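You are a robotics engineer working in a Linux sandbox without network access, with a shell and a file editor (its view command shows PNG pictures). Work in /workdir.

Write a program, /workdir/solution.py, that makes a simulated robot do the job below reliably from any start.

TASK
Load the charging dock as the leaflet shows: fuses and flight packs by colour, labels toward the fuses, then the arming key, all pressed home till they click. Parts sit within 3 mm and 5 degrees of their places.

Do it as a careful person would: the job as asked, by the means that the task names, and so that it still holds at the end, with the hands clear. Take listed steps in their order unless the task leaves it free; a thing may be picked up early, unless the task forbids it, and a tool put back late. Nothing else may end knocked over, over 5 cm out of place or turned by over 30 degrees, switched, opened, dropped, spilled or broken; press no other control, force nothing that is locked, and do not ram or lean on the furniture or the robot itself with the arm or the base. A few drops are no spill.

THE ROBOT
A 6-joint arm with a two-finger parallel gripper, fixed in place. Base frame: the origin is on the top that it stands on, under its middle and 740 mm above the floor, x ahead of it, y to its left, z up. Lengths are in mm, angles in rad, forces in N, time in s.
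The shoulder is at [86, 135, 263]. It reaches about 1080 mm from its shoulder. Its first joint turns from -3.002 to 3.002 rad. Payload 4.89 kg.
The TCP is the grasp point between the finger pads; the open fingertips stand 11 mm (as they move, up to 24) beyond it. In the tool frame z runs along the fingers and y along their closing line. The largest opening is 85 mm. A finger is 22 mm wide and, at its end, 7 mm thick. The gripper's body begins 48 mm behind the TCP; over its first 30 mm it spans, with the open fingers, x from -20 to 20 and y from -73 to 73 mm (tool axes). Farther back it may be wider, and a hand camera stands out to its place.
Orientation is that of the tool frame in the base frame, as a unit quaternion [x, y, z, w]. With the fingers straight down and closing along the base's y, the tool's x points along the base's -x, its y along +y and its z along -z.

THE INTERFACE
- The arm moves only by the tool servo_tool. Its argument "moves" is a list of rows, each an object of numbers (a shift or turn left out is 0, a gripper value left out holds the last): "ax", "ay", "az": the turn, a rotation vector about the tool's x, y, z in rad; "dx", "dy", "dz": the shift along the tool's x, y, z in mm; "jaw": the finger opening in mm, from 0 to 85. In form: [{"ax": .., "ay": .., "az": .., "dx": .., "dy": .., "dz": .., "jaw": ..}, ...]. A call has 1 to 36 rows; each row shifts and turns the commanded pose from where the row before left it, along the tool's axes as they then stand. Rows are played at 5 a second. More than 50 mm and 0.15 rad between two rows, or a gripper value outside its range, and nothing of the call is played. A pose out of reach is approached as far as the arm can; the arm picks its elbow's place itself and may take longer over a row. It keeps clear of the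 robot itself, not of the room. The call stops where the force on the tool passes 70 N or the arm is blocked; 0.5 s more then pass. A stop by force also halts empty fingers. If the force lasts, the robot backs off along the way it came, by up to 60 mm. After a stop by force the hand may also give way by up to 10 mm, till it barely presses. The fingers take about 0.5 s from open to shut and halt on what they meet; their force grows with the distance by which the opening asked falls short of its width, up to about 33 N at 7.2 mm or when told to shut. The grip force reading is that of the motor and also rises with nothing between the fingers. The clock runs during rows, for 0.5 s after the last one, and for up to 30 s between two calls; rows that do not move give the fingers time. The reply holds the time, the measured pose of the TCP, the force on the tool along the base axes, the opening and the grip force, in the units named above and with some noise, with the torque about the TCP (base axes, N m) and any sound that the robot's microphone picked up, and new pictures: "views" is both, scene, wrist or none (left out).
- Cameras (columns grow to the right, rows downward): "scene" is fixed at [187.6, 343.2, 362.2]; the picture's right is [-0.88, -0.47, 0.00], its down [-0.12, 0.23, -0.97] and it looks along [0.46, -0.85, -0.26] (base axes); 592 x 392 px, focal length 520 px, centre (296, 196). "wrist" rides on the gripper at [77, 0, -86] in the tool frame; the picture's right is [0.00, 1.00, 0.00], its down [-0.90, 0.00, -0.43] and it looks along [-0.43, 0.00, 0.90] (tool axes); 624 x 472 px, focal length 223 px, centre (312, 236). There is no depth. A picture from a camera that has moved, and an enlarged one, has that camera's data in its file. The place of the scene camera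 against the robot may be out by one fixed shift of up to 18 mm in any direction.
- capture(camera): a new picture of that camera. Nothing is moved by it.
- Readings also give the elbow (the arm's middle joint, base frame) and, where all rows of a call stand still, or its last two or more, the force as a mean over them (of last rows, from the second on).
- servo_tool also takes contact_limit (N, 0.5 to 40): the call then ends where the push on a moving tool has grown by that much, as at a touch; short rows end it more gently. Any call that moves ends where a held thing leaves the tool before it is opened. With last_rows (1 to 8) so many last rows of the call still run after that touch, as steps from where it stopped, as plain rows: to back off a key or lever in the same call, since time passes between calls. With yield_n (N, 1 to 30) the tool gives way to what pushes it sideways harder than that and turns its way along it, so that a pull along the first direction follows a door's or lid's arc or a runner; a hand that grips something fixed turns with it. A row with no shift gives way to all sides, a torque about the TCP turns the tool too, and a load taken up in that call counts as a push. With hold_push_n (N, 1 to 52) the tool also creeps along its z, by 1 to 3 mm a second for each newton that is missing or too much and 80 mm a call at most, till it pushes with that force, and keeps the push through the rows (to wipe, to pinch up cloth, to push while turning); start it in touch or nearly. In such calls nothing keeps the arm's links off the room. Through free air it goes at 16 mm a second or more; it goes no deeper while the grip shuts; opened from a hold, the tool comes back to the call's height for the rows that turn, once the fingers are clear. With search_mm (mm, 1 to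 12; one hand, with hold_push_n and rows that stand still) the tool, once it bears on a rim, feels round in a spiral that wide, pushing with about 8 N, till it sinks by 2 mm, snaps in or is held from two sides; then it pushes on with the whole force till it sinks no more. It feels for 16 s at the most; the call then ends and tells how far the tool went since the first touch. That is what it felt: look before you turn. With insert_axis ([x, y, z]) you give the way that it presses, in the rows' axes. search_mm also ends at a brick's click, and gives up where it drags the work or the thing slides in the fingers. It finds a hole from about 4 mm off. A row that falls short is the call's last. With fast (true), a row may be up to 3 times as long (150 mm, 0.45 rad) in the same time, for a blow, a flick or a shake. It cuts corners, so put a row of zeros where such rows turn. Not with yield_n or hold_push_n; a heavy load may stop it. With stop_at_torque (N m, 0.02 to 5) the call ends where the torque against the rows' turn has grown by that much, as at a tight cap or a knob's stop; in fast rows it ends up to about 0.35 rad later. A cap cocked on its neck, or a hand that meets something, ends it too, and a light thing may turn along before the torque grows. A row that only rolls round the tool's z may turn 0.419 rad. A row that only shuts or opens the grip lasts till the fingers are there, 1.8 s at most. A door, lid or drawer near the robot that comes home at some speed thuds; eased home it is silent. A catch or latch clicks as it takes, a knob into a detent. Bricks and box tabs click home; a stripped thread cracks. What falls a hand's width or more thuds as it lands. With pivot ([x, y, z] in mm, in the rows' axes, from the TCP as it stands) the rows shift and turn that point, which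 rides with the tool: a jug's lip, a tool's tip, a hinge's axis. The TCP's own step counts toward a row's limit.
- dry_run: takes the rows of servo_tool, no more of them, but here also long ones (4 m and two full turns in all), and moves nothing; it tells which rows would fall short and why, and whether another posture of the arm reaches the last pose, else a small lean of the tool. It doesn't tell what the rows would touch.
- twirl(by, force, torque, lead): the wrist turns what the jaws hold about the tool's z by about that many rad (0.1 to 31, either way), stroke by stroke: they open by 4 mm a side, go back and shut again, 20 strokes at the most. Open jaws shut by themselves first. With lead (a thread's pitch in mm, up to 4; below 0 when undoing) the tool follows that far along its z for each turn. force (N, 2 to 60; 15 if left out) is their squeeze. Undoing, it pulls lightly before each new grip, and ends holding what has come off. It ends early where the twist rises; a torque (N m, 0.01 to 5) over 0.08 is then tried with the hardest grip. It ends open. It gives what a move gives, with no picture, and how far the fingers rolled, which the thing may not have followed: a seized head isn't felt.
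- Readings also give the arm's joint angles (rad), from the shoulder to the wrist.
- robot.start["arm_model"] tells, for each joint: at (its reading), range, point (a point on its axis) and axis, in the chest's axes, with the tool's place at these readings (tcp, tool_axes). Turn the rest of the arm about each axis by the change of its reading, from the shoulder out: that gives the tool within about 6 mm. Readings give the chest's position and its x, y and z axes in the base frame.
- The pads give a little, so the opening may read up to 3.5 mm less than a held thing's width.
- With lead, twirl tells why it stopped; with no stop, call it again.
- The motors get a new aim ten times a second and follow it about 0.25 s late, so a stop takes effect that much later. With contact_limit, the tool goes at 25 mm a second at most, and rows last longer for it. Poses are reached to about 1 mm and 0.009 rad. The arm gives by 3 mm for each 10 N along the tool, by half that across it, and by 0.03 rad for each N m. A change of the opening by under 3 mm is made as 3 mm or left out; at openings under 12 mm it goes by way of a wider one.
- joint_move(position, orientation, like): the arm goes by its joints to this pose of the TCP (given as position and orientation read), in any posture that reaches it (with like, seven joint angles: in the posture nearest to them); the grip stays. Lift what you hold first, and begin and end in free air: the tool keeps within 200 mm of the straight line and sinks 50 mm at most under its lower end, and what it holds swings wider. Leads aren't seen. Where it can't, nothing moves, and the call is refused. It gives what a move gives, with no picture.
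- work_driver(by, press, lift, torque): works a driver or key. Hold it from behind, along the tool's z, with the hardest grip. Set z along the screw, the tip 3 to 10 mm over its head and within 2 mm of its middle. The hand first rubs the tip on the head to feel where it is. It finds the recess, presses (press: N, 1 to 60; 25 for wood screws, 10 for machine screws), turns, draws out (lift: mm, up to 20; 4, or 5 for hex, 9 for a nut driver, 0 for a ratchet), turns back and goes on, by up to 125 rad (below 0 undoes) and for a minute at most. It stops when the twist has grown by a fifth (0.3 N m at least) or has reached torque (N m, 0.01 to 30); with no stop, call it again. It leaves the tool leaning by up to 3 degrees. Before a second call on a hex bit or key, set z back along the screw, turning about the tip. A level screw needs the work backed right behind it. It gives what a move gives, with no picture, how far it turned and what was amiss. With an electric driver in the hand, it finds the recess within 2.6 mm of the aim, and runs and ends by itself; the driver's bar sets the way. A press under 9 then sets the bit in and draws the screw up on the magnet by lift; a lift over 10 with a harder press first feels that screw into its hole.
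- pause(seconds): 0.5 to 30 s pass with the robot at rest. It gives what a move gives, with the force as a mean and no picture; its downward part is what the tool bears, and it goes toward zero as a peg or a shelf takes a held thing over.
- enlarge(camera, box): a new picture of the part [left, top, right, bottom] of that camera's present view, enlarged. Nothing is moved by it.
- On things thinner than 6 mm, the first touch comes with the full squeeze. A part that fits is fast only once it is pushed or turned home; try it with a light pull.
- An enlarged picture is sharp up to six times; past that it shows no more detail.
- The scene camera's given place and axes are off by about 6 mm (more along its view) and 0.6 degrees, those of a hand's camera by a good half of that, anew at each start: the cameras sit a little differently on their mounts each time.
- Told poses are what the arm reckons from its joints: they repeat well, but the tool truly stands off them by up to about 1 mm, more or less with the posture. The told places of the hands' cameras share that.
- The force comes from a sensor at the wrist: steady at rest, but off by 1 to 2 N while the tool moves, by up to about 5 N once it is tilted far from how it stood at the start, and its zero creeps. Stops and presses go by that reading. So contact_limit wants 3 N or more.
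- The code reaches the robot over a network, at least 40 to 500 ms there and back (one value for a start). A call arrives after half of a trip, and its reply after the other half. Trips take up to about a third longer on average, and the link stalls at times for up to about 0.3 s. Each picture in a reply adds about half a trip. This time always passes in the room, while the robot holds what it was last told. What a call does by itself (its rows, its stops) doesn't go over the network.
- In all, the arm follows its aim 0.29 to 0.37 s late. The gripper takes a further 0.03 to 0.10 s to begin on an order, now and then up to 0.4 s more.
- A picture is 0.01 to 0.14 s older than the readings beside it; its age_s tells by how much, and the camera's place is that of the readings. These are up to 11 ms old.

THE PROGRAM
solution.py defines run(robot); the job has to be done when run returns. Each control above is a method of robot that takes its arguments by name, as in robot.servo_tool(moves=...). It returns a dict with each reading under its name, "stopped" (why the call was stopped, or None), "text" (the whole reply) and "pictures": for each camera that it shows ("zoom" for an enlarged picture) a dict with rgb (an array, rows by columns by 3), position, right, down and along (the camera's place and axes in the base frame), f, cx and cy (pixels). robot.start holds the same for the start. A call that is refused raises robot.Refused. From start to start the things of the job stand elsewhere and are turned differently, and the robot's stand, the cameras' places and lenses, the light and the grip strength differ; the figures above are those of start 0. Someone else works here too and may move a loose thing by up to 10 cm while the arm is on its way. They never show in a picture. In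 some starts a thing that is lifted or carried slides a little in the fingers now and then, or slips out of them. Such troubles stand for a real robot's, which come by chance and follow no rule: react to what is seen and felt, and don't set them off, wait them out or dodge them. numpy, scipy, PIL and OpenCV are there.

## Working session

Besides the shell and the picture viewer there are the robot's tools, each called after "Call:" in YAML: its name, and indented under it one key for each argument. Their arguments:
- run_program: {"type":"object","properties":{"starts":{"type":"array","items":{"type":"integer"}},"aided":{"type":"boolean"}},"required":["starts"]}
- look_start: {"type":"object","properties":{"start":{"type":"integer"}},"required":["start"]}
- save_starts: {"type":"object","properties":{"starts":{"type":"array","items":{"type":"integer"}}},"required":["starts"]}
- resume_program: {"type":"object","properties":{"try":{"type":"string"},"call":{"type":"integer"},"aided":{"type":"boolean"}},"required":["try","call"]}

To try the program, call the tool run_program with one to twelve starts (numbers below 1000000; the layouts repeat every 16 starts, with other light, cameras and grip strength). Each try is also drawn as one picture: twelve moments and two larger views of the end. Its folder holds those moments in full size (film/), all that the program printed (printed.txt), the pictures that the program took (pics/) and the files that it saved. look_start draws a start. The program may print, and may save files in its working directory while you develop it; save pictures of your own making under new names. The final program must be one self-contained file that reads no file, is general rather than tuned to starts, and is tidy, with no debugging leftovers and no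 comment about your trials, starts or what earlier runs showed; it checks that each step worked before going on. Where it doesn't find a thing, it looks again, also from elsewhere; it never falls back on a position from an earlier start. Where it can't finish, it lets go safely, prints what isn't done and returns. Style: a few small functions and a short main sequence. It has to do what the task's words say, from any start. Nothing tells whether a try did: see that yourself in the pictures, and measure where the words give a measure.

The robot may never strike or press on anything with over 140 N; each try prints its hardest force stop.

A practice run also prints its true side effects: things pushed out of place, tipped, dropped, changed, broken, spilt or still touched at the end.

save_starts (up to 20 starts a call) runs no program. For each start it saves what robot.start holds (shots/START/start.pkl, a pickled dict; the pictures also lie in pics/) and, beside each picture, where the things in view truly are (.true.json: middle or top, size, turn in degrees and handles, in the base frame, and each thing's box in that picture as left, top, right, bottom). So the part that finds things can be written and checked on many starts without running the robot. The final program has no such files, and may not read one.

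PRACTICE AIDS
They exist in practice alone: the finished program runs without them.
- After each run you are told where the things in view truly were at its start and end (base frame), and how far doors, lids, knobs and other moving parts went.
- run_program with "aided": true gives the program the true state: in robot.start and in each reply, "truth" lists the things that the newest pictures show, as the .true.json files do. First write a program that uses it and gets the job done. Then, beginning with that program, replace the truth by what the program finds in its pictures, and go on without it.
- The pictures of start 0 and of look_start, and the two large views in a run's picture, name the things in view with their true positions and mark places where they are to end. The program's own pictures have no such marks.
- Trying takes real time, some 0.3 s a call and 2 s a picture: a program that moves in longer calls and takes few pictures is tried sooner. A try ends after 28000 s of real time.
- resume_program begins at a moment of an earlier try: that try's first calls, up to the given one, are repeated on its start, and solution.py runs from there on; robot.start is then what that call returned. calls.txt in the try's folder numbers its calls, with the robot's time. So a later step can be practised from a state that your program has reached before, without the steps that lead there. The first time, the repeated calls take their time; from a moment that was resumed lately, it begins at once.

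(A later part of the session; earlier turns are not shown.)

```bash
cd /workdir && cat src/b_vision.py
```

```text
# ---------------------------------------------------------------- pictures

def tint(rgb, colour):
    """How strongly each pixel has this colour: about 0.6 on a part, 0 on anything grey."""
    r, g, b = np.moveaxis(rgb, -1, 0)
    top = np.maximum(np.maximum(r, g), b) + 20
    if colour == "blue":
        return np.minimum(b - r, 2 * (b - g)) / top
    if colour == "red":
        return (r - g - abs(g - b)) / top
    if colour == "green":
        return 1.2 * np.minimum(g - r, 2 * (g - b)) / top
    warmth = (np.minimum(r, g) - b) / top
    if colour == "wood":
        return np.clip(warmth / np.where(top > 250, 0.08, 0.16), 0, 1)
    redness = np.maximum((r - g) / top, np.where(top > 250, 0.16, 0.03))
    return np.maximum(1.55 * warmth - 2 * redness, 0)


class View:
    """A picture with its camera's pose, corrected by the error found for the camera's mount."""

    def __init__(self, picture, white, mount=np.zeros(6)):
        left, _, right = np.linalg.svd(np.column_stack([picture[k] for k in ("right", "down", "along")]))
        self.told = pose(left @ right, picture["position"])
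        self.f, self.centre = picture["f"], np.array([picture["cx"], picture["cy"]]) - 0.5
        self.rgb = cv2.GaussianBlur(picture["rgb"].astype(np.float32), (0, 0), 0.6) / np.float32(white)
        self.tint = lru_cache(None)(partial(tint, self.rgb))
        self.correct(mount)

    def correct(self, mount):
        self.frame = self.told @ nudge(mount)
        self.place = self.frame[:3, 3]

    def blobs(self, colour):
        """The middles and the areas of the spots of this colour."""
        _, _, stats, middles = cv2.connectedComponentsWithStats(np.uint8(self.tint(colour) > 0.2))
        keep = stats[1:, cv2.CC_STAT_AREA] >= 5
        return middles[1:][keep], stats[1:, cv2.CC_STAT_AREA][keep]

    def project(self, points):
        local = (points - self.place) @ self.frame[:3, :3]
        return self.centre + self.f * local[..., :2] / np.maximum(local[..., 2:], 1.0)

    def rays(self, pixels):
        """The rays through these pixels, each one unit deep."""
        flat = (pixels - self.centre) / self.f
        return np.concatenate([flat, np.ones_like(flat[..., :1])], -1) @ self.frame[:3, :3].T

    def on_level(self, pixels, height):
        rays = self.rays(pixels)
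        return self.place + rays * (height - self.place[2]) / np.minimum(rays[..., 2:], -1e-3)

    def pixel_size(self, point):
        return (point - self.place) @ self.frame[:3, 2] / self.f

    def sample(self, image, points, outside=0.0):
        """A one-channel image's values at these points."""
        pixels = self.project(points)
        return ndimage.map_coordinates(image, [pixels[..., 1], pixels[..., 0]], float, order=1, cval=outside)


def white_of(picture):
    """The camera's colour cast, from the greyish pixels of a picture."""
    rgb = picture["rgb"].reshape(-1, 3).astype(float)
    top = rgb.max(1)
    greys = rgb[(top - rgb.min(1) < 0.22 * top) & (top > 60) & (top < 245)]
    return np.median(greys / greys.mean(1, keepdims=True), 0) if len(greys) else np.ones(3)


# ---------------------------------------------------------------- finding the dock

def level_pose(x, y, z, heading):
    return pose(turn(UP, heading), np.stack([x, y, z], -1))


def dock_in(view, height=DOCK_HEIGHT, slack=170):
    """The dock's frame and its channels' colours, if the picture shows its whole row of patches."""
    ends = view.on_level(view.blobs("green")[0], view.place[2] - 1) - view.place
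    others = np.vstack([view.blobs(colour)[0] for colour in COLOURS])
    others = view.on_level(others, view.place[2] - 1) - view.place
    guesses = []
    for step in PATCHES[6, :2] - PATCHES[:6, :2]:
        span = (ends[:, None] - others).reshape(-1, 3)
        scale = np.linalg.norm(step) / (np.linalg.norm(span, axis=1, keepdims=True) + 1e-9)
        end = view.place + np.repeat(ends, len(others), axis=0) * scale
        heading = np.arctan2(span[:, 1], span[:, 0]) - np.arctan2(step[1], step[0])
        frames = level_pose(*end.T, heading) @ pose(place=[*-PATCHES[6, :2], 0])
        guesses.append(frames[abs(end[:, 2] - height) < slack])
    guesses = np.concatenate(guesses)
    if not len(guesses):
        return None
    spots = PATCHES[:, None, :2] + PATCHES[:, None, 2:] * lattice((-0.65, -0.65), (0.65, 0.65), 0.65)
    spots = carry(guesses, np.pad(spots.reshape(-1, 2), ((0, 0), (0, 1)))).reshape(-1, 7, 9, 3)
    tints = np.stack([view.sample(view.tint(c), spots).mean(-1) for c in COLOURS + ("green",)], -1)
    fit = np.column_stack([tints[:, :6, :3].max(-1), tints[:, 6, 3]])
    best = (fit.mean(1) + fit.min(1)).argmax()
    if fit[best].min() < 0.12 or fit[best].mean() < 0.25:
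        return None
    return guesses[best], [COLOURS[i] for i in tints[best, :6, :3].argmax(-1)]


def patch_edges(view, dock, slack=14):
    """Pixels on the patches' edges, with the points and normals in the dock's frame that they match."""
    chroma = view.rgb.max(-1) - view.rgb.min(-1)
    points, normals = [], []
    for patch, side, share in product(PATCHES, (X, -X, Y, -Y), (-0.6, -0.2, 0.2, 0.6)):
        points.append([*patch[:2] + patch[2:] * (side + share * np.cross(UP, side))[:2], 0])
        normals.append(side)
    points, normals = np.array(points), np.array(normals)

    def across(spots):
        return view.sample(chroma, carry(dock, spots), np.nan)

    shifts = lattice((-slack, -slack, 0), (slack, slack, 0), 1)[:, None]
    contrast = np.nan_to_num(across(shifts + points - 1.5 * normals) - across(shifts + points + 1.5 * normals))
    middle = points + shifts[np.clip(contrast, -40, 40).sum(1).argmax()]
    profile = across(middle[:, None] + normals[:, None] * np.linspace(-3, 3, 25)[:, None])
    inner, outer = profile[:, :5].max(1), profile[:, -3:].mean(1)
    with np.errstate(invalid="ignore", divide="ignore"):
        level = (profile - outer[:, None]) / (inner - outer)[:, None]
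        last = 24 - (level[:, ::-1] > 0.5).argmax(1).clip(1, 24)
        before, after = np.take_along_axis(level, np.column_stack([last, last + 1]), 1).T
        offset = (last + (before - 0.5) / (before - after)) / 4 - 3
        good = (inner > 35) & (outer < 0.3 * inner) & (abs(offset) < 2)
    return view.project(carry(dock, (middle + normals * offset[:, None])[good])), points[good], normals[good]


def fit_dock(views, edges, dock, mount=None):
    """The dock's frame that best explains the edges, and each picture's typical miss in mm.

    Given a first guess for the error of the camera's mount, it fits that as well."""
    def misses(values):
        frame = level_pose(*values[:4])
        for view in views if mount is not None else ():
            view.correct(values[4:])
        return [((view.on_level(pixels, values[2]) - carry(frame, points)) * (normals @ frame[:3, :3].T)).sum(1)
                for view, (pixels, points, normals) in zip(views, edges)]

    def cost(values):
        prior = 0.1 * (values[4:] / [4, 4, 4, 0.6, 0.6, 0.6]) if mount is not None else []
        return np.concatenate([*misses(values), prior])

    first = [*dock[:3, 3], np.arctan2(dock[1, 0], dock[0, 0]), *(() if mount is None else mount)]
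    values = least_squares(cost, first, loss="soft_l1", f_scale=0.2, x_scale="jac").x
    return level_pose(*values[:4]), values[4:], [np.median(abs(m)) if len(m) > 20 else np.inf for m in misses(values)]


# ---------------------------------------------------------------- finding the parts

SIGNS = corners(-np.ones(3), np.ones(3))
RESTS = np.stack([np.eye(3), turn(X, np.pi / 2), turn(Y, np.pi / 2)])


@dataclass(eq=False)
class Part:
    kind: str
    colour: str
    frame: np.ndarray
    planes: np.ndarray = field(default_factory=lambda: np.zeros((0, 6)))

    @property
    def half(self):
        """Half the size of the coloured body."""
        if self.kind == "pack":
            return np.array([PACK_THICKNESS[self.colour] / 2, 15.0, 25.0])
        return np.array([9.45, 2.5, 6.15] if self.kind == "fuse" else [5.0, 10.4, 13.9])

    @property
    def bounds(self):
        """The corners of the whole part: with a fuse's blades, a pack's cap or the key's ring."""
        below, above = {"fuse": (7, 0), "pack": (0, 8), "key": (0, 14)}[self.kind]
        return -self.half - below * UP, self.half + above * UP

    @property
    def place(self):
        return self.frame[:3, 3]

    @property
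    def corners(self):
        return carry(self.frame, corners(*self.bounds))

    @property
    def span(self):
        """The width of a window that shows the whole part, even if it lies a little off."""
        return 2.7 * np.linalg.norm(self.half) + 12


def sightings(views, colour, table):
    """Places near the table where spots of a colour line up, as (place, size, pictures), best first."""
    spots = [(i, view.place, view.rays(middle), np.sqrt(area) / view.f)
             for i, view in enumerate(views) for middle, area in zip(*view.blobs(colour))]
    spots = [spot for spot in spots if unit(spot[2])[2] < -0.4]
    if not spots:
        return
    owner, origin, ray, angle = map(np.array, zip(*spots))
    depth = (table + np.arange(2, 50, 3) - origin[:, 2:]) / ray[:, 2:]
    size = angle * depth[:, 4] / np.sqrt(np.linalg.norm(ray, axis=1))
    places = (origin[:, None] + depth[..., None] * ray[:, None]).reshape(-1, 3)
    along = places @ unit(ray).T - (origin * unit(ray)).sum(1)
    miss = cdist(places, origin, "sqeuclidean") - along ** 2
    votes = np.maximum(1 - miss / (2 + 0.35 * np.minimum(size, 40)) ** 2, 0)
    while True:
        per_view = np.stack([votes[:, owner == i].max(1, initial=0) for i in range(len(views))], 1)
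        best = per_view.sum(1).argmax()
        if per_view[best].sum() < 1.7:
            return
        used = votes[best] > 0
        yield places[best], np.percentile(size[used], 75), [views[i] for i in set(owner[used])]
        votes[:, used] = 0


def outline(view, part):
    """Planes through the camera that touch the part's coloured spot, as rows of (normal, camera)."""
    reach, step = part.span / 2, 0.25
    ray = part.place - view.place
    side = unit(np.cross(ray, view.frame[:3, 1]))
    axes = np.stack([side, np.cross(unit(ray), side)])
    ticks = np.arange(-reach, reach, step)
    window = np.stack(np.meshgrid(ticks, ticks), -1)
    image = view.sample(view.tint(part.colour), part.place + window @ axes)
    core = np.linalg.norm(window, axis=-1) < 0.55 * np.linalg.norm(part.half)
    if (image[core] > 0.2).sum() * step ** 2 < 12:
        return np.zeros((0, 6))
    labels = ndimage.label(image > 0.15)[0]
    spot = window[np.isin(labels, labels[core & (labels > 0)])]
    outwards = turn(UP, np.arange(24) * np.pi / 12)[:, :2, 0]
    extent = (spot @ outwards.T).max(0) + step / 3
    normals = unit(outwards @ axes - extent[:, None] * ray / (ray @ ray))
    return np.hstack([normals, np.tile(view.place, (24, 1))])


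def overhang(part, frames, planes):
    """How far the part's coloured body, at each of these poses, reaches beyond each plane.

    A face that is seen at a flat angle may lose its colour, so it hardly counts."""
    normals = planes[:, :3] @ frames[..., :3, :3]
    cameras = (planes[:, 3:] - frames[..., None, :3, 3]) @ frames[..., :3, :3]
    reach = normals @ (SIGNS * (part.half - EDGE_RADIUS)).T + EDGE_RADIUS - (normals * cameras).sum(-1)[..., None]
    facing = (cameras[..., None, :] * SIGNS - part.half) / np.linalg.norm(cameras, axis=-1)[..., None, None]
    if part.kind == "pack":
        facing[..., SIGNS[:, 2] > 0, 2] = -1
        facing[..., 1] *= 0.7
    facing = facing.max(-1)
    whole = np.where(facing > 0, reach, -30).max(-1)
    sure = np.where(facing > (0.3 if part.kind == "pack" else 0.55), reach, -30).max(-1)
    return 0.6 * np.clip(0, sure, whole) + 0.4 * np.minimum(whole, 1.0)


def misfit(errors):
    return np.minimum(abs(errors), 2.0).mean(-1)


def refine(part, planes, free):
    """The part's pose that fits the planes best, with these of its six freedoms, and the misfit in mm."""
    def moved(values):
        change = nudge(np.eye(6)[:, free] @ values)
        return pose(change[:3, :3] @ part.frame[:3, :3], part.place + change[:3, 3])

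    values = least_squares(lambda v: overhang(part, moved(v), planes), np.zeros(len(free)),
                           loss="cauchy", f_scale=0.3, ftol=1e-4).x
    return moved(values), misfit(overhang(part, moved(values), planes))


def fit_part(part, views):
    """Set the part's pose from its outlines in the pictures; gives the misfit in mm."""
    planes = part.planes = np.vstack([outline(view, part) for view in views])
    if len(planes) < 48:
        return np.inf
    frames = pose((turn(UP, np.arange(24) * np.pi / 12)[:, None] @ RESTS).reshape(-1, 3, 3), part.place)
    for _ in range(6):
        errors = overhang(part, frames, planes)
        weighted = planes[:, :3].T / (1 + abs(errors))[:, None]
        frames[:, :3, 3] -= np.linalg.solve(weighted @ planes[:, :3], weighted @ errors[..., None])[..., 0]
    scores = misfit(overhang(part, frames, planes)).reshape(24, 3)
    level, tilted = [], []
    for rest in range(3):
        trial = Part(part.kind, part.colour, frames[3 * scores[:, rest].argmin() + rest])
        level.append(refine(trial, planes, [0, 1, 2, 5]))
        tilted.append(refine(trial, planes, range(6)))
    level, tilted = (min(fits, key=lambda fit: fit[1]) for fits in (level, tilted))
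    part.frame, score = tilted if tilted[1] < 0.75 * level[1] - 0.04 else level
    return score


def marks(part, view):
    """How well a picture shows the blades, the ring, or the cap and label where the part's pose has them."""
    def colours(low, high):
        points = carry(part.frame, lattice(low, high, 1.5))
        return np.array([view.sample(view.rgb[..., i], points).mean() for i in range(3)])

    if part.kind == "key":
        return tint(colours((0, -2, 24), (0, 2, 26)), "red")
    if part.kind == "fuse":
        edges = [((x, 0, -12), (x, 0, -8), X) for x in (-7.25, -2.25, 2.25, 7.25)]
        edges += [((x - 1.5, 0, -13), (x + 1.5, 0, -13), UP) for x in (-4.75, 4.75)]
        steps = []
        for start, end, across in edges:
            profile = np.array([colours(start + d * across, end + d * across) for d in np.linspace(-1.2, 1.2, 9)])
            steps.append(abs(profile[2:] - profile[:-2]).max() / (profile.max() + 20))
        return 10 * np.mean(sorted(steps)[:3])
    facing = max(-unit(view.place - part.place) @ part.frame[:3, 1] - 0.2, 0)
    label = facing * (0.17 - tint(colours((-3, -15, -10), (3, -15, 10)), part.colour))
    return 10 * label - colours((-4, -8, 29), (4, 8, 31)).max() / 100


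def orient(part, views, ground):
    """Of the four poses that give the same outline, choose the one that its marks and its footing show."""
    def score(frame):
        trial = Part(part.kind, part.colour, frame)
        gap = abs(trial.corners[:, 2].min() - ground) * (abs(frame[2, 2]) > 0.8)
        return np.mean([marks(trial, view) for view in views]) - max(gap - 3, 0)

    part.frame = max((part.frame @ pose(turn(axis, np.pi)) for axis in (0 * X, X, Y, UP)), key=score)


def board_in(views, middle, table):
    """The frame of the wooden fuse board's top, or None."""
    ticks = np.arange(-420, 420, 3.0)
    flat = np.stack(np.meshgrid(ticks, ticks), -1)
    cells = np.dstack([flat + middle[:2], np.full(flat.shape[:2], table + BOARD_HEIGHT)])
    woods = [np.where(np.arange(len(view.rgb))[:, None] < view.centre[1] + 20, view.tint("wood"), np.nan)
             for view in views]
    layers = np.array([view.sample(wood, cells, np.nan) for view, wood in zip(views, woods)])
    mosaic = np.nansum(layers, 0) / np.maximum(np.isfinite(layers).sum(0), 1)
    window = lattice((-111, -111), (111, 111), 3).reshape(75, 75, 2)[..., ::-1]
    found = []
    for heading in np.arange(0, np.pi, 0.06):
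        beyond = (abs(window @ turn(UP, heading)[:2, :2]) - BOARD_HALF).max(-1)
        inside, around = beyond < 0, (beyond > 2) & (beyond < 12)
        match = cv2.filter2D(mosaic, -1, inside / inside.sum() - 3 * around / around.sum())
        match[np.linalg.norm(flat, axis=-1) > 380] = 0
        found.append((match.max(), *cells.reshape(-1, 3)[match.argmax(), :2], heading))
    score, *first = max(found)
    log('board score', round(score, 2))  #DBG
    if score < 0.25:
        return None
    normals = np.repeat([X, -X, Y, -Y], 25, axis=0)
    rim = (normals + np.cross(UP, normals) * np.tile(np.linspace(-0.9, 0.9, 25), 4)[:, None]) * [*BOARD_HALF, 0]

    def contrast(values, width):
        frame = level_pose(*values[:2], table + BOARD_HEIGHT, values[2] / 60)
        points, outwards = carry(frame, rim), normals @ frame[:3, :3].T
        return sum(np.nansum((((points - view.place) * outwards).sum(1) > 0) *
                             (view.sample(wood, points - width * outwards, np.nan) -
                              view.sample(wood, points + width * outwards, np.nan)))
                   for view, wood in zip(views, woods))

    values = np.array(first) * [1, 1, 60]
    for width in (3.0, 1.0):
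        values = minimize(lambda v: -contrast(v, width), values, method="Nelder-Mead",
                          options={"initial_simplex": values + 2 * np.eye(4, 3), "xatol": 0.05, "fatol": 1}).x
    return level_pose(*values[:2], table + BOARD_HEIGHT, values[2] / 60)
```

```bash
cd /workdir && cat src/d_plan.py src/e_survey.py
```

```text
# ---------------------------------------------------------------- the bench and what stands on it

@dataclass(eq=False)
class Slot:
    """A place in the dock, and whether its part has been pressed home."""
    kind: str
    channel: int
    colour: str
    filled: bool = False

    def part(self, dock):
        """The part as it is to sit."""
        part = Part(self.kind, self.colour, dock)
        x = KEY_X if self.kind == "key" else CHANNEL_X[self.channel]
        y, rim = (SOCKET_Y, SOCKET_HEIGHT) if self.kind == "fuse" else (BAY_Y, 0)
        return replace(part, frame=dock @ pose(place=[x, y, rim - DEPTH[self.kind] - part.bounds[0][2]]))

    def __str__(self):
        return "the arming key" if self.kind == "key" else f"the {self.colour} {self.kind} of channel {self.channel + 1}"


class Bench:
    """What is known of the table: the dock, the fuse board, the loose parts and the room between them."""

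    def __init__(self, dock, colours, board):
        self.dock, self.board, self.loose, self.stands = dock, board, [], np.zeros((0, 3))
        self.table = dock[2, 3] - DOCK_HEIGHT
        self.front = dock[:3, 1] * np.sign((board - dock)[:3, 3] @ dock[:3, 1])
        self.middle = dock[:3, 3].copy()
        self.origin = self.middle[:2] - Relief.SIZE / 2
        self.slots = [Slot(kind, i, colour) for kind in ("fuse", "pack") for i, colour in enumerate(colours)]
        self.slots.append(Slot("key", 6, "green"))

    def spot(self, along, ahead):
        """A point on the table, by its distances along the dock and in front of it."""
        flat = self.middle + along * np.cross(self.front, UP) + ahead * self.front
        return np.array([*flat[:2], self.table])

    def seated(self):
        return [slot.part(self.dock) for slot in self.slots if slot.filled]

    def fixtures(self):
        """The corners of the tops of the dock, the board and their sockets."""
        def block(frame, middle, half, top):
            return carry(frame, corners([*np.subtract(middle, half), top], [*np.add(middle, half), top]))

        return [block(self.dock, (0, 0), DOCK_HALF, 0), block(self.board, (0, 0), BOARD_HALF, 0),
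                *(block(self.dock, (x, SOCKET_Y), SOCKET_HALF, SOCKET_HEIGHT) for x in CHANNEL_X),
                *(block(self.board, middle, SOCKET_HALF, SOCKET_HEIGHT) for middle in HOLDERS)]

    def ground_under(self, point):
        """The height of the dock's top, the board's or the table's, whichever lies under a point."""
        for frame, half in ((self.dock, DOCK_HALF), (self.board, BOARD_HALF)):
            if (abs((point - frame[:3, 3]) @ frame[:3, :2]) < half).all():
                return frame[2, 3]
        return self.table

    def floor(self):
        """The cells that are known to be table: those between the things that stand or stood on it."""
        return cover(np.vstack([self.stands, *self.fixtures()]), self.origin, (Relief.SIZE, Relief.SIZE))

    def surroundings(self):
        """The heights to allow for around the known things: clutter near by, the leaflet behind, walls beyond."""
        ticks = np.arange(Relief.SIZE, dtype=np.float32) - Relief.SIZE / 2
        x, y = ticks[None, :], ticks[:, None]
        away = cv2.distanceTransform(np.uint8(~self.floor()), cv2.DIST_L2, 5)
        leaflet = 1.42 * (-x * self.front[0] - y * self.front[1] - 72)
        for stand in self.stands[(self.stands - self.middle) @ self.front < 0] - self.middle:
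            leaflet = np.minimum(leaflet, 2 * (np.hypot(x - stand[0], y - stand[1]) - 45))
        walls = 2 * (away - 220) * (x * outward(self.middle)[0] + y * outward(self.middle)[1] > 0)
        return np.maximum(np.clip(2 * (away - 45), 0, 55), np.minimum(np.maximum(leaflet, walls), SKY))

    def relief_with(self, parts):
        relief = Relief(self.origin, np.float32(self.table + self.surroundings()))
        for body in self.fixtures() + [part.corners for part in parts]:
            relief.add(body)
        return relief

    def relief(self, without=None):
        return self.relief_with([part for part in self.loose + self.seated() if part is not without])

    def airspace(self):
        """The heights to travel over, which still hold if a part has been moved."""
        return self.relief().above(self.table + AIRSPACE)


# ---------------------------------------------------------------- choosing grasps

@dataclass
class Grasps:
    """Tool poses in a part's frame, with the part's width, the opening to come with, and what each costs."""
    tools: np.ndarray
    widths: np.ndarray
    openings: np.ndarray
    costs: np.ndarray

    def __getitem__(self, which):
        return Grasps(self.tools[which], self.widths[which], self.openings[which], self.costs[which])

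    def best(self, count):
        order = np.argsort(self.costs)[:count]
        return self[order[np.isfinite(self.costs[order])]]

    def various(self):
        """Of grasps that are turned alike, only the first."""
        return self[np.unique(np.round(self.tools[:, :3, :3].reshape(-1, 9), 2), axis=0, return_index=True)[1]]


@dataclass
class Move:
    """A part, its grasp, and the frame to bring it to: its seat, or else a resting place on the table."""
    cost: float
    part: Part = None
    grasp: Grasps = None
    frame: np.ndarray = None
    home: bool = False


def pad_area(part, axis, tools, width):
    """The share of the part's gripped side that lies under the pad, for tool poses in the part's frame."""
    low, high = part.bounds if part.kind == "pack" else (-part.half, part.half)
    share = (lattice((0, 0), (13, 13), 1) + 0.5) / 14
    face = np.insert(share, axis, 0.5, axis=1) * (high - low) + low
    x, _, z = np.moveaxis((face - tools[:, None, :3, 3]) @ tools[:, :3, :3], -1, 0)
    return ((abs(x) < PAD_HALF_WIDTH) & (z < fingertip(width))).mean(1)


def grips_across(part, closing, width):
    """Tool poses that close along this direction, at all leans, offsets and depths."""
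    depths = {"fuse": (9.5, 7), "pack": (26, 20, 14), "key": (30, 25, 21)}[part.kind]
    lean, offset, depth = np.array(list(product(np.radians(np.arange(-60, 61, 5)), np.arange(-14, 15, 2), depths))).T
    level = unit(np.cross(UP, closing))
    upward = np.cross(closing, level)
    middle = part.corners.mean(0)
    height = ((part.corners - middle) @ upward).max() - depth + PAD_HALF_WIDTH * abs(np.sin(lean))
    along = turn(closing, lean) @ -upward
    tips = middle + offset[:, None] * level + height[:, None] * upward
    axes = np.stack([np.cross(closing, along), np.broadcast_to(closing, along.shape), along], -1)
    return pose(axes, tips - fingertip(width) * along), upward


def grasps_of(part, relief):
    """The ways to take the part where it lies."""
    found = []
    for axis, sign, play in product(range(3), (1, -1), (8, 4)):
        closing, width = sign * part.frame[:3, axis], np.ptp(part.bounds, axis=0)[axis]
        if abs(closing[2]) > 0.75:
            continue
        tools, upward = grips_across(part, closing, width)
        opening = max(width + play, 14)
        lift = np.maximum(relief.lift_needed(tools, opening, 1), relief.lift_needed(tools, width, 1)) + 0.4
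        tools[:, :3, 3] += np.clip(lift, 0, 99)[:, None] * upward / upward[2]
        local = np.linalg.inv(part.frame) @ tools
        area, by_ends = pad_area(part, axis, local, width), axis == 2
        good = (area > (0.4 if by_ends else 0.12)) & in_reach(raised(tools, 100))
        tools, local, area = tools[good], local[good], area[good]
        tight = relief.lift_needed(tools, opening, 4) > 0
        costs = 1 / area + 3 * tight + (play < 8) + 4 * by_ends + 2 * (1 + tools[:, 2, 2]) + 0.1 * abs(roll_of(tools))
        costs[relief.lift_needed(tools, opening, 1) > 0] = np.inf
        found.append((local, np.full(len(local), width), np.full(len(local), opening), costs))
    return Grasps(*map(np.concatenate, zip(*found))).best(None)


def twins(part, frames):
    """The frames, and for a part that looks the same from behind, their half turns too."""
    halves = [0.0] if part.kind == "pack" else [0.0, np.pi]
    return (frames[..., None, :, :] @ pose(turn(UP, np.array(halves)))).reshape(-1, 4, 4)


def lifts_at(grasps, frames, relief, margin):
    """For each frame and grasp, how far the hand is from being clear, be it shut or just open."""
    lifts = np.zeros((len(frames), len(grasps.costs)))
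    for width in set(grasps.widths):
        tools = frames[:, None] @ grasps.tools[grasps.widths == width]
        lift = np.maximum(relief.lift_needed(tools, max(width + 5, 14), margin), relief.lift_needed(tools, width, margin))
        lifts[:, grasps.widths == width] = np.where(in_reach(raised(tools, 100)), lift, np.inf)
    return lifts


def into_seat(grasps, seat, relief):
    """The grasps that can press a part into its seat, with what each then costs, and the seat's frame for each."""
    frames = twins(seat, seat.frame)
    grasps = grasps[grasps.tools[:, 2, 2] < -0.7]
    costs = grasps.costs + 8 * (1 + grasps.tools[:, 2, 2]) + 0.1 * abs(roll_of(frames[:, None] @ grasps.tools))
    short = lifts_at(grasps, frames, relief, 1) + 1.5
    costs += 2 * (short > 0) + (lifts_at(grasps, frames, relief, 3) > 0)
    costs[short > DEPTH[seat.kind] - LEAST_DEPTH[seat.kind]] = np.inf
    return replace(grasps, costs=costs.min(0)), frames[costs.argmin(0)]


def rests(part, place):
    """The frames in which the part stays put at a place on the table: a fuse lies flat, the others stand."""
    axes = turn(UP, np.arange(24) * np.pi / 12) @ RESTS[int(part.kind == "fuse")]
    return pose(axes, place + part.half[1 if part.kind == "fuse" else 2] * UP)


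def free_places(bench, relief, near):
    """Places on the table with room around them, the roomy and near ones first."""
    free = bench.floor() & (relief.heights < bench.table + 1)
    room = cv2.distanceTransform(np.uint8(free), cv2.DIST_L2, 5)[::16, ::16]
    cells = np.argwhere(room > 18)
    places = np.column_stack([16 * cells[:, ::-1] + bench.origin, np.full(len(cells), bench.table)])
    return places[np.argsort(np.linalg.norm(places - near, axis=1) - 12 * np.minimum(room[tuple(cells.T)], 45))]


def onto_table(part, grasps, frames, relief):
    """The best of the grasps and resting frames to set the part down with. A fuse may tip flat from an edge."""
    tips = np.array([0, 0.4, -0.4, 0.8, -0.8] if part.kind == "fuse" else [0.0])
    tipped = frames[:, None] @ pose(turn(X, tips))
    lowest = carry(tipped, corners(*part.bounds))[..., 2].min(-1)
    frames = twins(part, raised(tipped, lowest[:, :1] - lowest))
    drops = np.maximum(lifts_at(grasps, frames, relief, 4), 0)
    costs = grasps.costs + drops + 4 * abs(frames[:, 2, 2:3]) * (part.kind == "fuse")
    costs = np.where(drops < 4, costs + 0.1 * abs(roll_of(frames[:, None] @ grasps.tools)), np.inf)
    if not np.isfinite(costs).any():
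        return Move(np.inf)
    frame, grasp = np.unravel_index(costs.argmin(), costs.shape)
    return Move(costs.min(), part, grasps[grasp], frames[frame])


def by_way_of_table(bench, relief, part, seat, grasps):
    """The best move to a resting place from which the part can then be taken to its seat."""
    sample = rests(part, SHOULDER * [1, 1, 0] + 500 * X + bench.table * UP)[0]
    seconds = into_seat(grasps_of(replace(part, frame=sample), Relief.level(bench.table)), seat, relief)[0]
    seconds = seconds[seconds.openings - seconds.widths > 6].best(16)
    grasps, best = grasps.various(), Move(np.inf)
    for tried, place in enumerate(free_places(bench, relief, (part.place + seat.place) / 2)[:120]):
        if tried > 8 and best.part or not len(grasps.costs):
            break
        frames = rests(part, place)
        clear = lifts_at(seconds, frames, relief, 7) < 0
        onward = np.where(clear, seconds.costs, np.inf).min(1, initial=np.inf)
        if clear.any():
            move = onto_table(part, grasps, frames[onward < onward.min() + 0.4], relief)
            best = min(best, replace(move, cost=0.5 * move.cost + onward.min() + 1.5), key=lambda m: m.cost)
    return best


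def move_for(bench, part, seat):
    """The best move that brings this part to its seat, or nearer to that."""
    relief = bench.relief(without=part)
    grasps = grasps_of(part, relief)
    direct, frames = into_seat(grasps, seat, relief)
    moves = [Move(direct.costs[i], part, direct[i], frames[i], True) for i in np.argsort(direct.costs)[:1]]
    if not moves or moves[0].cost > 5:
        moves.append(by_way_of_table(bench, relief, part, seat, grasps))
    return min(moves, key=lambda move: move.cost)


def aside(bench, part, grasps, shunned=None):
    """A move to the nearest free place on the table that is well away from a point."""
    relief = bench.relief(without=part)
    places = free_places(bench, relief, part.place)
    if shunned is not None:
        places = places[np.linalg.norm(places - shunned, axis=1) > 130]
    for place in places[:120]:
        move = onto_table(part, grasps, rests(part, place), relief)
        if move.part:
            return move
    return Move(np.inf)


def make_room(bench, part, shunned):
    """A move that takes a part well away from a point."""
    return aside(bench, part, grasps_of(part, bench.relief(without=part)).various().best(30), shunned)


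def next_move(bench, slot):
    """The best move toward filling a slot. What is in the way, or would be walled in by the packs, is set aside."""
    full = bench.relief_with([other.part(bench.dock) for other in bench.slots if other.kind == "pack"])
    for part in bench.loose if slot.kind == "pack" else ():
        if np.linalg.norm(part.place - bench.dock[:3, 3]) < 250 and not len(grasps_of(part, full).costs):
            move = make_room(bench, part, bench.dock[:3, 3])
            if move.part:
                return move
    parts = [part for part in bench.loose if (part.kind, part.colour) == (slot.kind, slot.colour)]
    best = min((move_for(bench, part, slot.part(bench.dock)) for part in parts), key=lambda m: m.cost, default=Move(np.inf))
    pairs = sorted(product(parts, bench.loose), key=lambda pair: np.linalg.norm(pair[0].place - pair[1].place))
    for part, other in pairs:
        if best.cost == np.inf and 0 < np.linalg.norm(part.place - other.place) < 80:
            best = make_room(bench, other, part.place)
    if best.cost == np.inf:
        raise Trouble(f"no {slot.colour} {slot.kind} can be taken")
    return best


def press_pose(seat, relief):
    """The tool pose at which the lowest edge of the shut fingers bears on the top of a seated part."""
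    top = carry(seat.frame, seat.bounds[1] * UP)[0]
    leans = np.radians(np.arange(-50, 51, 5))
    headings = seat.frame[:3, :3] @ turn(UP, np.arange(4) * np.pi / 2) @ turn(X, np.pi)
    axes = (headings[:, None] @ turn(X, leans)).reshape(-1, 3, 3)
    edge = np.outer(np.tile(np.sign(leans), 4), 6.5 * Y) + fingertip(0) * UP
    tools = pose(axes, top - (axes @ edge[..., None])[..., 0])
    costs = tools[:, 2, 2] + 0.02 * abs(roll_of(tools))
    costs[(relief.lift_needed(raised(tools, 1.5), 0, 1) > 0) | ~in_reach(raised(tools, 60))] = np.inf
    if costs.min() == np.inf:
        raise Trouble("the fingers cannot get at the part's top")
    return tools[costs.argmin()]


# ---------------------------------------------------------------- looking over the bench

def look(arm, bench, targets, side, distance, part=None, like=None):
    """Go and take a picture of the targets from about this side; an enlarged one if it is of a part."""
    relief, airspace = bench.relief(without=part), bench.airspace()
    tool = viewpoint(relief, airspace, targets, side, distance, arm.tool if like is None else like)
    travel(arm, tool, airspace, None if arm.load else 85)
    return arm.picture(part.place, 110) if part else arm.picture()


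def lookouts(arm):
    """Poses high over the table, first where the scene camera sees red things and then to both sides."""
    picture = arm.robot.start["pictures"]["scene"]
    scene = View(picture, white_of(picture))
    reds = scene.on_level(np.argwhere(scene.tint("red") > 0.4)[:, ::-1], 0)
    reds = reds[np.linalg.norm(reds - SHOULDER, axis=1) < 1400]
    hint = np.median(reds, 0) if len(reds) else arm.tool[:3, 3]
    radius = np.clip(np.linalg.norm((hint - SHOULDER)[:2]) - 60, 400, 800)
    for swing, roll in product((0, 0.35, -0.35, 0.7, -0.7), (0.0, 1.5, -1.5)):
        place = SHOULDER * [1, 1, 0] + radius * turn(UP, swing) @ outward(hint)
        yield tool_pose(place + (SKY + 50) * UP, -UP, roll)


def find_bench(arm):
    for tool in lookouts(arm):
        travel(arm, tool, Relief.level(SKY), 85)
        view = arm.picture()
        found = dock_in(view)
        board = found and board_in([view], found[0][:3, 3], found[0][2, 3] - DOCK_HEIGHT)
        if board is not None:
            return Bench(*found, board)
    raise Trouble("the dock is nowhere to be seen")


def row_ends(dock):
    return carry(dock, [[-135, -7, 0], [135, -7, 0]])


def calibrate(arm, bench):
    """Find the dock and the error of the camera's mount together, from pictures at many angles."""
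    for _ in range(3):
        views, edges = [], []
        for roll, swing, slant in ((-2, 0, 0), (-1, 1.1, 0.6), (0, 0, 0.6), (1, -1.1, 0.6), (2, 0, 0.1)):
            side = turn(UP, swing) @ (np.sin(slant) * bench.front + np.cos(slant) * UP)
            like = tool_pose(bench.dock[:3, 3] + 150 * side, -side, float(roll))
            view = look(arm, bench, row_ends(bench.dock), side, 240, like=like)
            found = dock_in(view, bench.table + DOCK_HEIGHT, 30)
            if found:
                bench.dock = found[0]
                views.append(view)
                edges.append(patch_edges(view, bench.dock, 4))
        if len(views) >= 4:
            dock, mount, misses = fit_dock(views, edges, bench.dock, arm.mount)
            log("calibrated", dock[:3, 3], mount, np.array(misses) * 10)  #DBG
            if max(misses) < 0.6:
                arm.mount, bench.dock, bench.table = mount, dock, dock[2, 3] - DOCK_HEIGHT
                return
    raise Trouble("the dock could not be measured")


def dock_seen(bench, view, dock):
    """Take the dock's frame from a picture if that shows it near this one."""
    edges = patch_edges(view, dock, 3)
    if len(edges[0]) < 24:
        log("   few edges", len(edges[0]))  #DBG
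        return False
    fitted, _, (miss,) = fit_dock([view], [edges], dock)
    log("   dock", len(edges[0]), miss, (np.linalg.inv(bench.dock) @ fitted)[:3, 3], 100 * angle_between(fitted, bench.dock))  #DBG
    if miss < 0.4 and abs(fitted[2, 3] - bench.table - DOCK_HEIGHT) < 3:
        bench.dock = fitted
        return True
    return False


def find_dock(arm, bench):
    """Look for the dock again, for it may have been moved."""
    for lean in (0.15, 0.4, -0.1, 0.6):
        view = look(arm, bench, row_ends(bench.dock), unit(UP - lean * bench.dock[:3, 1]), 330)
        found = dock_in(view, bench.table + DOCK_HEIGHT, 20)
        if found and dock_seen(bench, view, found[0]):
            return
    raise Trouble("the dock is not to be seen")


def best_fit(part, views):
    """The part fitted to the pictures as the kind of thing that they show best, and its misfit."""
    fits = []
    for kind in ("key",) if part.colour == "green" else ("fuse", "pack"):
        trial = replace(part, kind=kind)
        fits.append((fit_part(trial, views) if fit_part(trial, views) < np.inf else np.inf, trial))
    return min(fits, key=lambda fit: fit[0])[::-1]


def inspect(arm, bench, part):
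    """Replace a roughly known part by what close pictures from all round show there. Gives that, or None."""
    home = np.arctan2(*-outward(part.place)[1::-1])
    views = [look(arm, bench, part.place[None], slanted(home + swing, 0.66), 230, part) for swing in (-1.9, 0, 1.9)]
    found, score = best_fit(part, views)
    bench.loose.remove(part)
    if score > 0.55:
        log("   no part", part.colour, found.kind, part.place, score)  #DBG
        return None
    orient(found, views, bench.ground_under(found.place))
    bench.loose.append(found)
    bench.stands = np.vstack([bench.stands, found.place])
    log("   part", found.colour, found.kind, found.place - bench.table * UP, score, found.frame[2, :3], "yaw", np.degrees(np.arctan2(found.frame[1, 0], found.frame[0, 0])))  #DBG
    return found


def belongs_to_dock(bench, colour, place):
    """Whether a spot of colour is one of the dock's patches or a seated part."""
    x, y, _ = (place - bench.dock[:3, 3]) @ bench.dock[:3, :3]
    slots = [slot for slot in bench.slots if slot.colour == colour and abs(x - PATCHES[slot.channel, 0]) < 20]
    return bool(slots) and -45 < y < 50


def spot_parts(bench, views):
    """The known parts that the pictures still show, and rough fits of the others."""
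    kept, rough = [], []
    for colour in COLOURS + ("green",):
        for place, _, seen in sightings(views, colour, bench.table):
            offset = place - bench.middle
            if belongs_to_dock(bench, colour, place) or offset @ bench.front < -150 or np.linalg.norm(offset) > 520:
                continue
            part, score = best_fit(Part("fuse", colour, pose(place=place)), seen)
            height = part.place[2] - bench.ground_under(part.place)
            if score > 1.1 or not -4 < height < part.half[2] + 14:
                continue
            near = [p for p in bench.loose + rough if p.colour == colour and np.linalg.norm(p.place - part.place) < 9]
            if not near:
                rough.append(part)
            elif near[0] in bench.loose and near[0] not in kept:
                kept.append(near[0])
    return kept, rough


def missing(bench):
    """The open slots for which no loose part is known."""
    stock = Counter((part.kind, part.colour) for part in bench.loose)
    return Counter((slot.kind, slot.colour) for slot in bench.slots if not slot.filled) - stock


def survey(arm, bench):
    """Find the board and the loose parts, and look again from other sides while some are missing."""
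    for lean, shift in ((0, 0), (0.4, 50), (-0.3, -50)):
        strips = [np.array([bench.spot(x + shift, -90), bench.spot(x + shift, 340)]) for x in range(-300, 301, 100)]
        side = unit(UP - lean * outward(bench.middle) + abs(lean) * bench.front / 2)
        views = [look(arm, bench, strip, side, 290) for strip in strips]
        board = board_in(views, bench.middle, bench.table)
        bench.board = bench.board if board is None else board
        kept, rough = spot_parts(bench, views)
        bench.loose = kept + rough
        log("survey", len(kept), len(rough), arm.reply["clock"])  #DBG
        while rough:
            part = min(rough, key=lambda p: np.linalg.norm(p.place - arm.tool[:3, 3]))
            rough.remove(part)
            inspect(arm, bench, part)
        if not missing(bench):
            return
        log("missing", missing(bench))  #DBG
```

```bash
cd /workdir && cat src/f_actions.py; ls dev runs
```

```text
# ---------------------------------------------------------------- handling the parts

def line_up(arm, bench, part, grasp):
    """From over the part, turned as for the grasp, see that it is still there and where exactly."""
    airspace, planes = bench.airspace(), []
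    for side in (-35, 35):
        travel(arm, part.frame @ grasp.tools @ pose(place=[0, side, 0]), airspace, 85)
        planes.append(outline(arm.picture(part.place, part.span + 15), part))
    planes = np.vstack(planes)
    frame = refine(part, np.vstack([part.planes, planes, planes]), [0, 1, 2, 5])[0]
    score = misfit(overhang(part, frame, planes)) if len(planes) else np.inf
    log("   line up", len(planes), score, (frame - part.frame)[:3, 3], 100 * angle_between(frame, part.frame))  #DBG
    if score > 0.8 or np.linalg.norm((frame - part.frame)[:3, 3]) > 3:
        raise Trouble(f"the {part.colour} {part.kind} is not where it was")
    part.frame = frame


def gripped(part, tool):
    """The part in the tool frame, once the pads have centred it and lie flat on it."""
    frame = np.linalg.inv(tool) @ part.frame
    side = frame[:3, abs(frame[1, :3]).argmax()]
    held = replace(part, frame=pose(turn(np.cross(side * np.sign(side[1]), Y), 1.0) @ frame[:3, :3], frame[:3, 3]))
    log("   off centre", held.corners[:, 1].mean())  #DBG
    held.frame[1, 3] -= held.corners[:, 1].mean()
    return held


def take(arm, bench, part, grasp):
    line_up(arm, bench, part, grasp)
    goal = part.frame @ grasp.tools
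    travel(arm, goal, bench.airspace(), grasp.openings)
    lying = part.kind == "fuse" and abs(part.frame[2, 2]) < 0.8
    touch_down(arm, goal, 1.5 * lying)
    log("   down", (arm.tool - goal)[:3, 3], bool(arm.stopped), arm.force)  #DBG
    arm.grip(0)
    if abs(arm.width - grasp.widths + 1) > 3:
        raise Trouble(f"the fingers did not close on the {part.colour} {part.kind} as they should ({arm.width} mm)")
    arm.load = gripped(part, arm.tool)
    bench.loose.remove(part)
    arm.follow([(raised(arm.tool, 12), 3)])
    log("   took", arm.width, arm.reply["grip_force"], arm.reply["clock"])  #DBG


def check_load(arm):
    """See how the part lies in the fingers now, for it may have slid."""
    seen = replace(arm.load, frame=arm.tool @ arm.load.frame)
    planes = outline(arm.picture(seen.place, seen.span + 5), seen)
    if not len(planes):
        raise Trouble("the part is not in the fingers")
    planes = np.hstack([planes[:, :3] @ arm.tool[:3, :3], carry(np.linalg.inv(arm.tool), planes[:, 3:])])
    before = misfit(overhang(arm.load, arm.load.frame, planes))
    frame, score = refine(arm.load, planes, [0, 1, 2, 4])
    change = frame @ np.linalg.inv(pose(arm.load.frame[:3, :3]))
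    log("   in hand", before, score, (frame - arm.load.frame)[:3, 3], np.degrees(np.arcsin(change[0, 2])))  #DBG
    DUMP.append((arm.load.kind, arm.load.colour, arm.load.frame.copy(), planes))  #DBG
    if before > 0.8 and score < 0.5 * before:
        arm.load.frame = frame


def release(arm):
    arm.grip(min(max(arm.width + 5, 14), 85))
    arm.load = None
    arm.follow([(raised(arm.tool, 25), 6)])


def set_down(arm, bench, frame):
    """Put the held part on the table, and look how it has come to lie."""
    travel(arm, frame @ np.linalg.inv(arm.load.frame), bench.airspace())
    check_load(arm)
    part, goal = replace(arm.load, frame=frame), frame @ np.linalg.inv(arm.load.frame)
    touch_down(arm, raised(goal, max(bench.relief().lift_needed(goal, arm.width), 0)), 3)
    log("   set", (arm.tool - goal)[:3, 3], bool(arm.stopped))  #DBG
    release(arm)
    bench.loose.append(part)
    if not inspect(arm, bench, part):
        raise Trouble(f"the {part.colour} {part.kind} is not where it was put")


def enter(arm, goal, dock, kind):
    """Feel around the goal until the part's end sinks into the opening."""
    depth = DEPTH[kind]
    for x, y in ((0, 0), (0, 1), (0, -1), (1, 0), (-1, 0), (0, 2), (0, -2), (1, 1), (-1, -1), (1, -1), (-1, 1)):
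        aim = pose(goal[:3, :3], goal[:3, 3] + dock[:3, :2] @ (x, y))
        settle(arm, raised(aim, depth + 2.5), 0.25)
        tare = arm.force
        before = (arm.tool - goal)[:3, 3] @ dock[:3, :3]  #DBG
        push(arm, arm.tool[2, 3] - aim[2, 3] - depth + 2.5, 9, contact_limit=11)
        log("   probe", x, y, before, "->", (arm.tool - goal)[:3, 3] @ dock[:3, :3], (arm.force - tare) @ dock[:3, :3], bool(arm.stopped))  #DBG
        if arm.tool[2, 3] < aim[2, 3] + depth - 1.5 and not arm.stopped:
            return tare
        arm.follow([(raised(arm.tool, 3), 3)])
    raise Trouble(f"the {kind} did not go into its opening")


def press(arm, lowest, tare, limit):
    """Push down until the click, a height or a force is reached, then ease off. True at a click."""
    clicks = arm.clicks
    if arm.force[2] - tare[2] < 4 and arm.tool[2, 3] > lowest + 3:
        push(arm, arm.tool[2, 3] - lowest - 2, 0, 1.5, contact_limit=6)
    for _ in range(20):
        log("   press", arm.tool[2, 3] - lowest, arm.force - tare)  #DBG
        if arm.clicks > clicks or arm.tool[2, 3] < lowest or arm.force[2] - tare[2] > limit:
            break
        push(arm, 0.6, 3.5)
    push(arm, 0, tare[2] - arm.force[2], 3)
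    return arm.clicks > clicks


def press_on_top(arm, bench, seat):
    """Press a part that stands in its opening home with the shut fingers."""
    goal = press_pose(seat, bench.relief())
    travel(arm, goal, bench.relief_with([replace(seat, frame=raised(seat.frame, 20))]).above(bench.table + AIRSPACE), 0)
    settle(arm, raised(goal, DEPTH[seat.kind] + 3), 0.5)
    clicked = press(arm, goal[2, 3] - 2, arm.force, 40)
    arm.follow([(raised(arm.tool, 25), 6)])
    return clicked


def insert(arm, bench, slot, frame):
    """Bring the held part over its seat, put it in and press it home."""
    in_dock = np.linalg.inv(bench.dock) @ frame
    travel(arm, frame @ np.linalg.inv(arm.load.frame), bench.airspace())
    if not dock_seen(bench, arm.picture(), bench.dock):
        find_dock(arm, bench)
        travel(arm, bench.dock @ in_dock @ np.linalg.inv(arm.load.frame), bench.airspace())
    check_load(arm)
    goal = bench.dock @ in_dock @ np.linalg.inv(arm.load.frame)
    short = bench.relief().lift_needed(goal, max(arm.width + 5, 14), 1) + 0.5
    if short > DEPTH[slot.kind] - LEAST_DEPTH[slot.kind] + 3:
        raise Trouble("there is no room for the fingers")
    tare = enter(arm, goal, bench.dock, slot.kind)
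    clicked = press(arm, goal[2, 3] + max(short, -12), tare, PUSH[slot.kind])
    log("   seated", clicked, (arm.tool - goal)[:3, 3] @ bench.dock[:3, :3], "short", short, arm.reply["clock"])  #DBG
    release(arm)
    if not clicked and not press_on_top(arm, bench, slot.part(bench.dock)):
        raise Trouble(f"{slot} did not click")
    slot.filled = True


def let_go(arm, bench):
    """Free the hand: set down what it holds, and rise."""
    if arm.holds():
        held = replace(arm.load, frame=arm.tool @ arm.load.frame)
        grasp = Grasps(np.linalg.inv(arm.load.frame)[None], np.array([arm.width]), np.zeros(1), np.zeros(1))
        move = aside(bench, held, grasp)
        if move.part:
            return set_down(arm, bench, move.frame)
    release(arm)


def fill(arm, bench, slot):
    """Get a part home in this slot, looking over the bench anew whenever a step goes wrong."""
    for _ in range(8):
        try:
            move = next_move(bench, slot)
            log(slot, "<-", move.part.kind, move.part.place, "home" if move.home else move.frame[:3, 3], move.cost, move.grasp.widths, np.degrees(np.arccos(np.clip([-(move.part.frame @ move.grasp.tools)[2, 2], -(move.frame @ move.grasp.tools)[2, 2]], -1, 1))))  #DBG
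            take(arm, bench, move.part, move.grasp)
            if move.home:
                return insert(arm, bench, slot, move.frame)
            set_down(arm, bench, move.frame)
        except Trouble as trouble:
            print(f"Trying again for {slot}: {trouble}.")
            TROUBLES.append(1)  #DBG
            if len(TROUBLES) > 3: raise  #DBG
            let_go(arm, bench)
            find_dock(arm, bench)
            survey(arm, bench)
    raise Trouble(f"{slot} could not be put in")


DUMP, TROUBLES = [], []  #DBG
def run(robot):
    arm, bench = Arm(robot), None
    try:
        bench = find_bench(arm)
        calibrate(arm, bench)
        survey(arm, bench)
        for slot in bench.slots:
            fill(arm, bench, slot)
        print("The dock is loaded.")
    except (Trouble, robot.Refused) as trouble:
        left = ", ".join(str(slot) for slot in bench.slots if not slot.filled) if bench else "all parts"
        print(f"Stopped, as {trouble}. Not home: {left}.")
    if bench:
        travel(arm, raised(arm.tool, 60), bench.airspace())
    import pickle; pickle.dump(DUMP, open("dump.pkl", "wb"))  #DBG
dev:
a2.py
all.py
base.py
bm.npy
boards.pkl
build.py
c1.py
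c2.py
cal.pkl
collect.py
d1.py
d2.py
d3.py
data.py
e1.py
fake.py
h1.py
lib.py
t1.py
t10.py
t11.py
t12.py
t13.py
t2.py
t3.py
t4.py
t5.py
t6.py
t7.py
t8.py
t9.py
tile.py
worlds.pkl

runs:
002_start1
003_start2
004_start14
005_start9
006_start2
007_start2
008_start2
009_start2
010_start2
011_start16
011_start17
011_start18
011_start19
011_start20
011_start21
011_start22
011_start23
012_start24
012_start25
012_start26
012_start27
012_start28
012_start29
012_start30
012_start31
013_start34
013_start35
013_start36
013_start45
```

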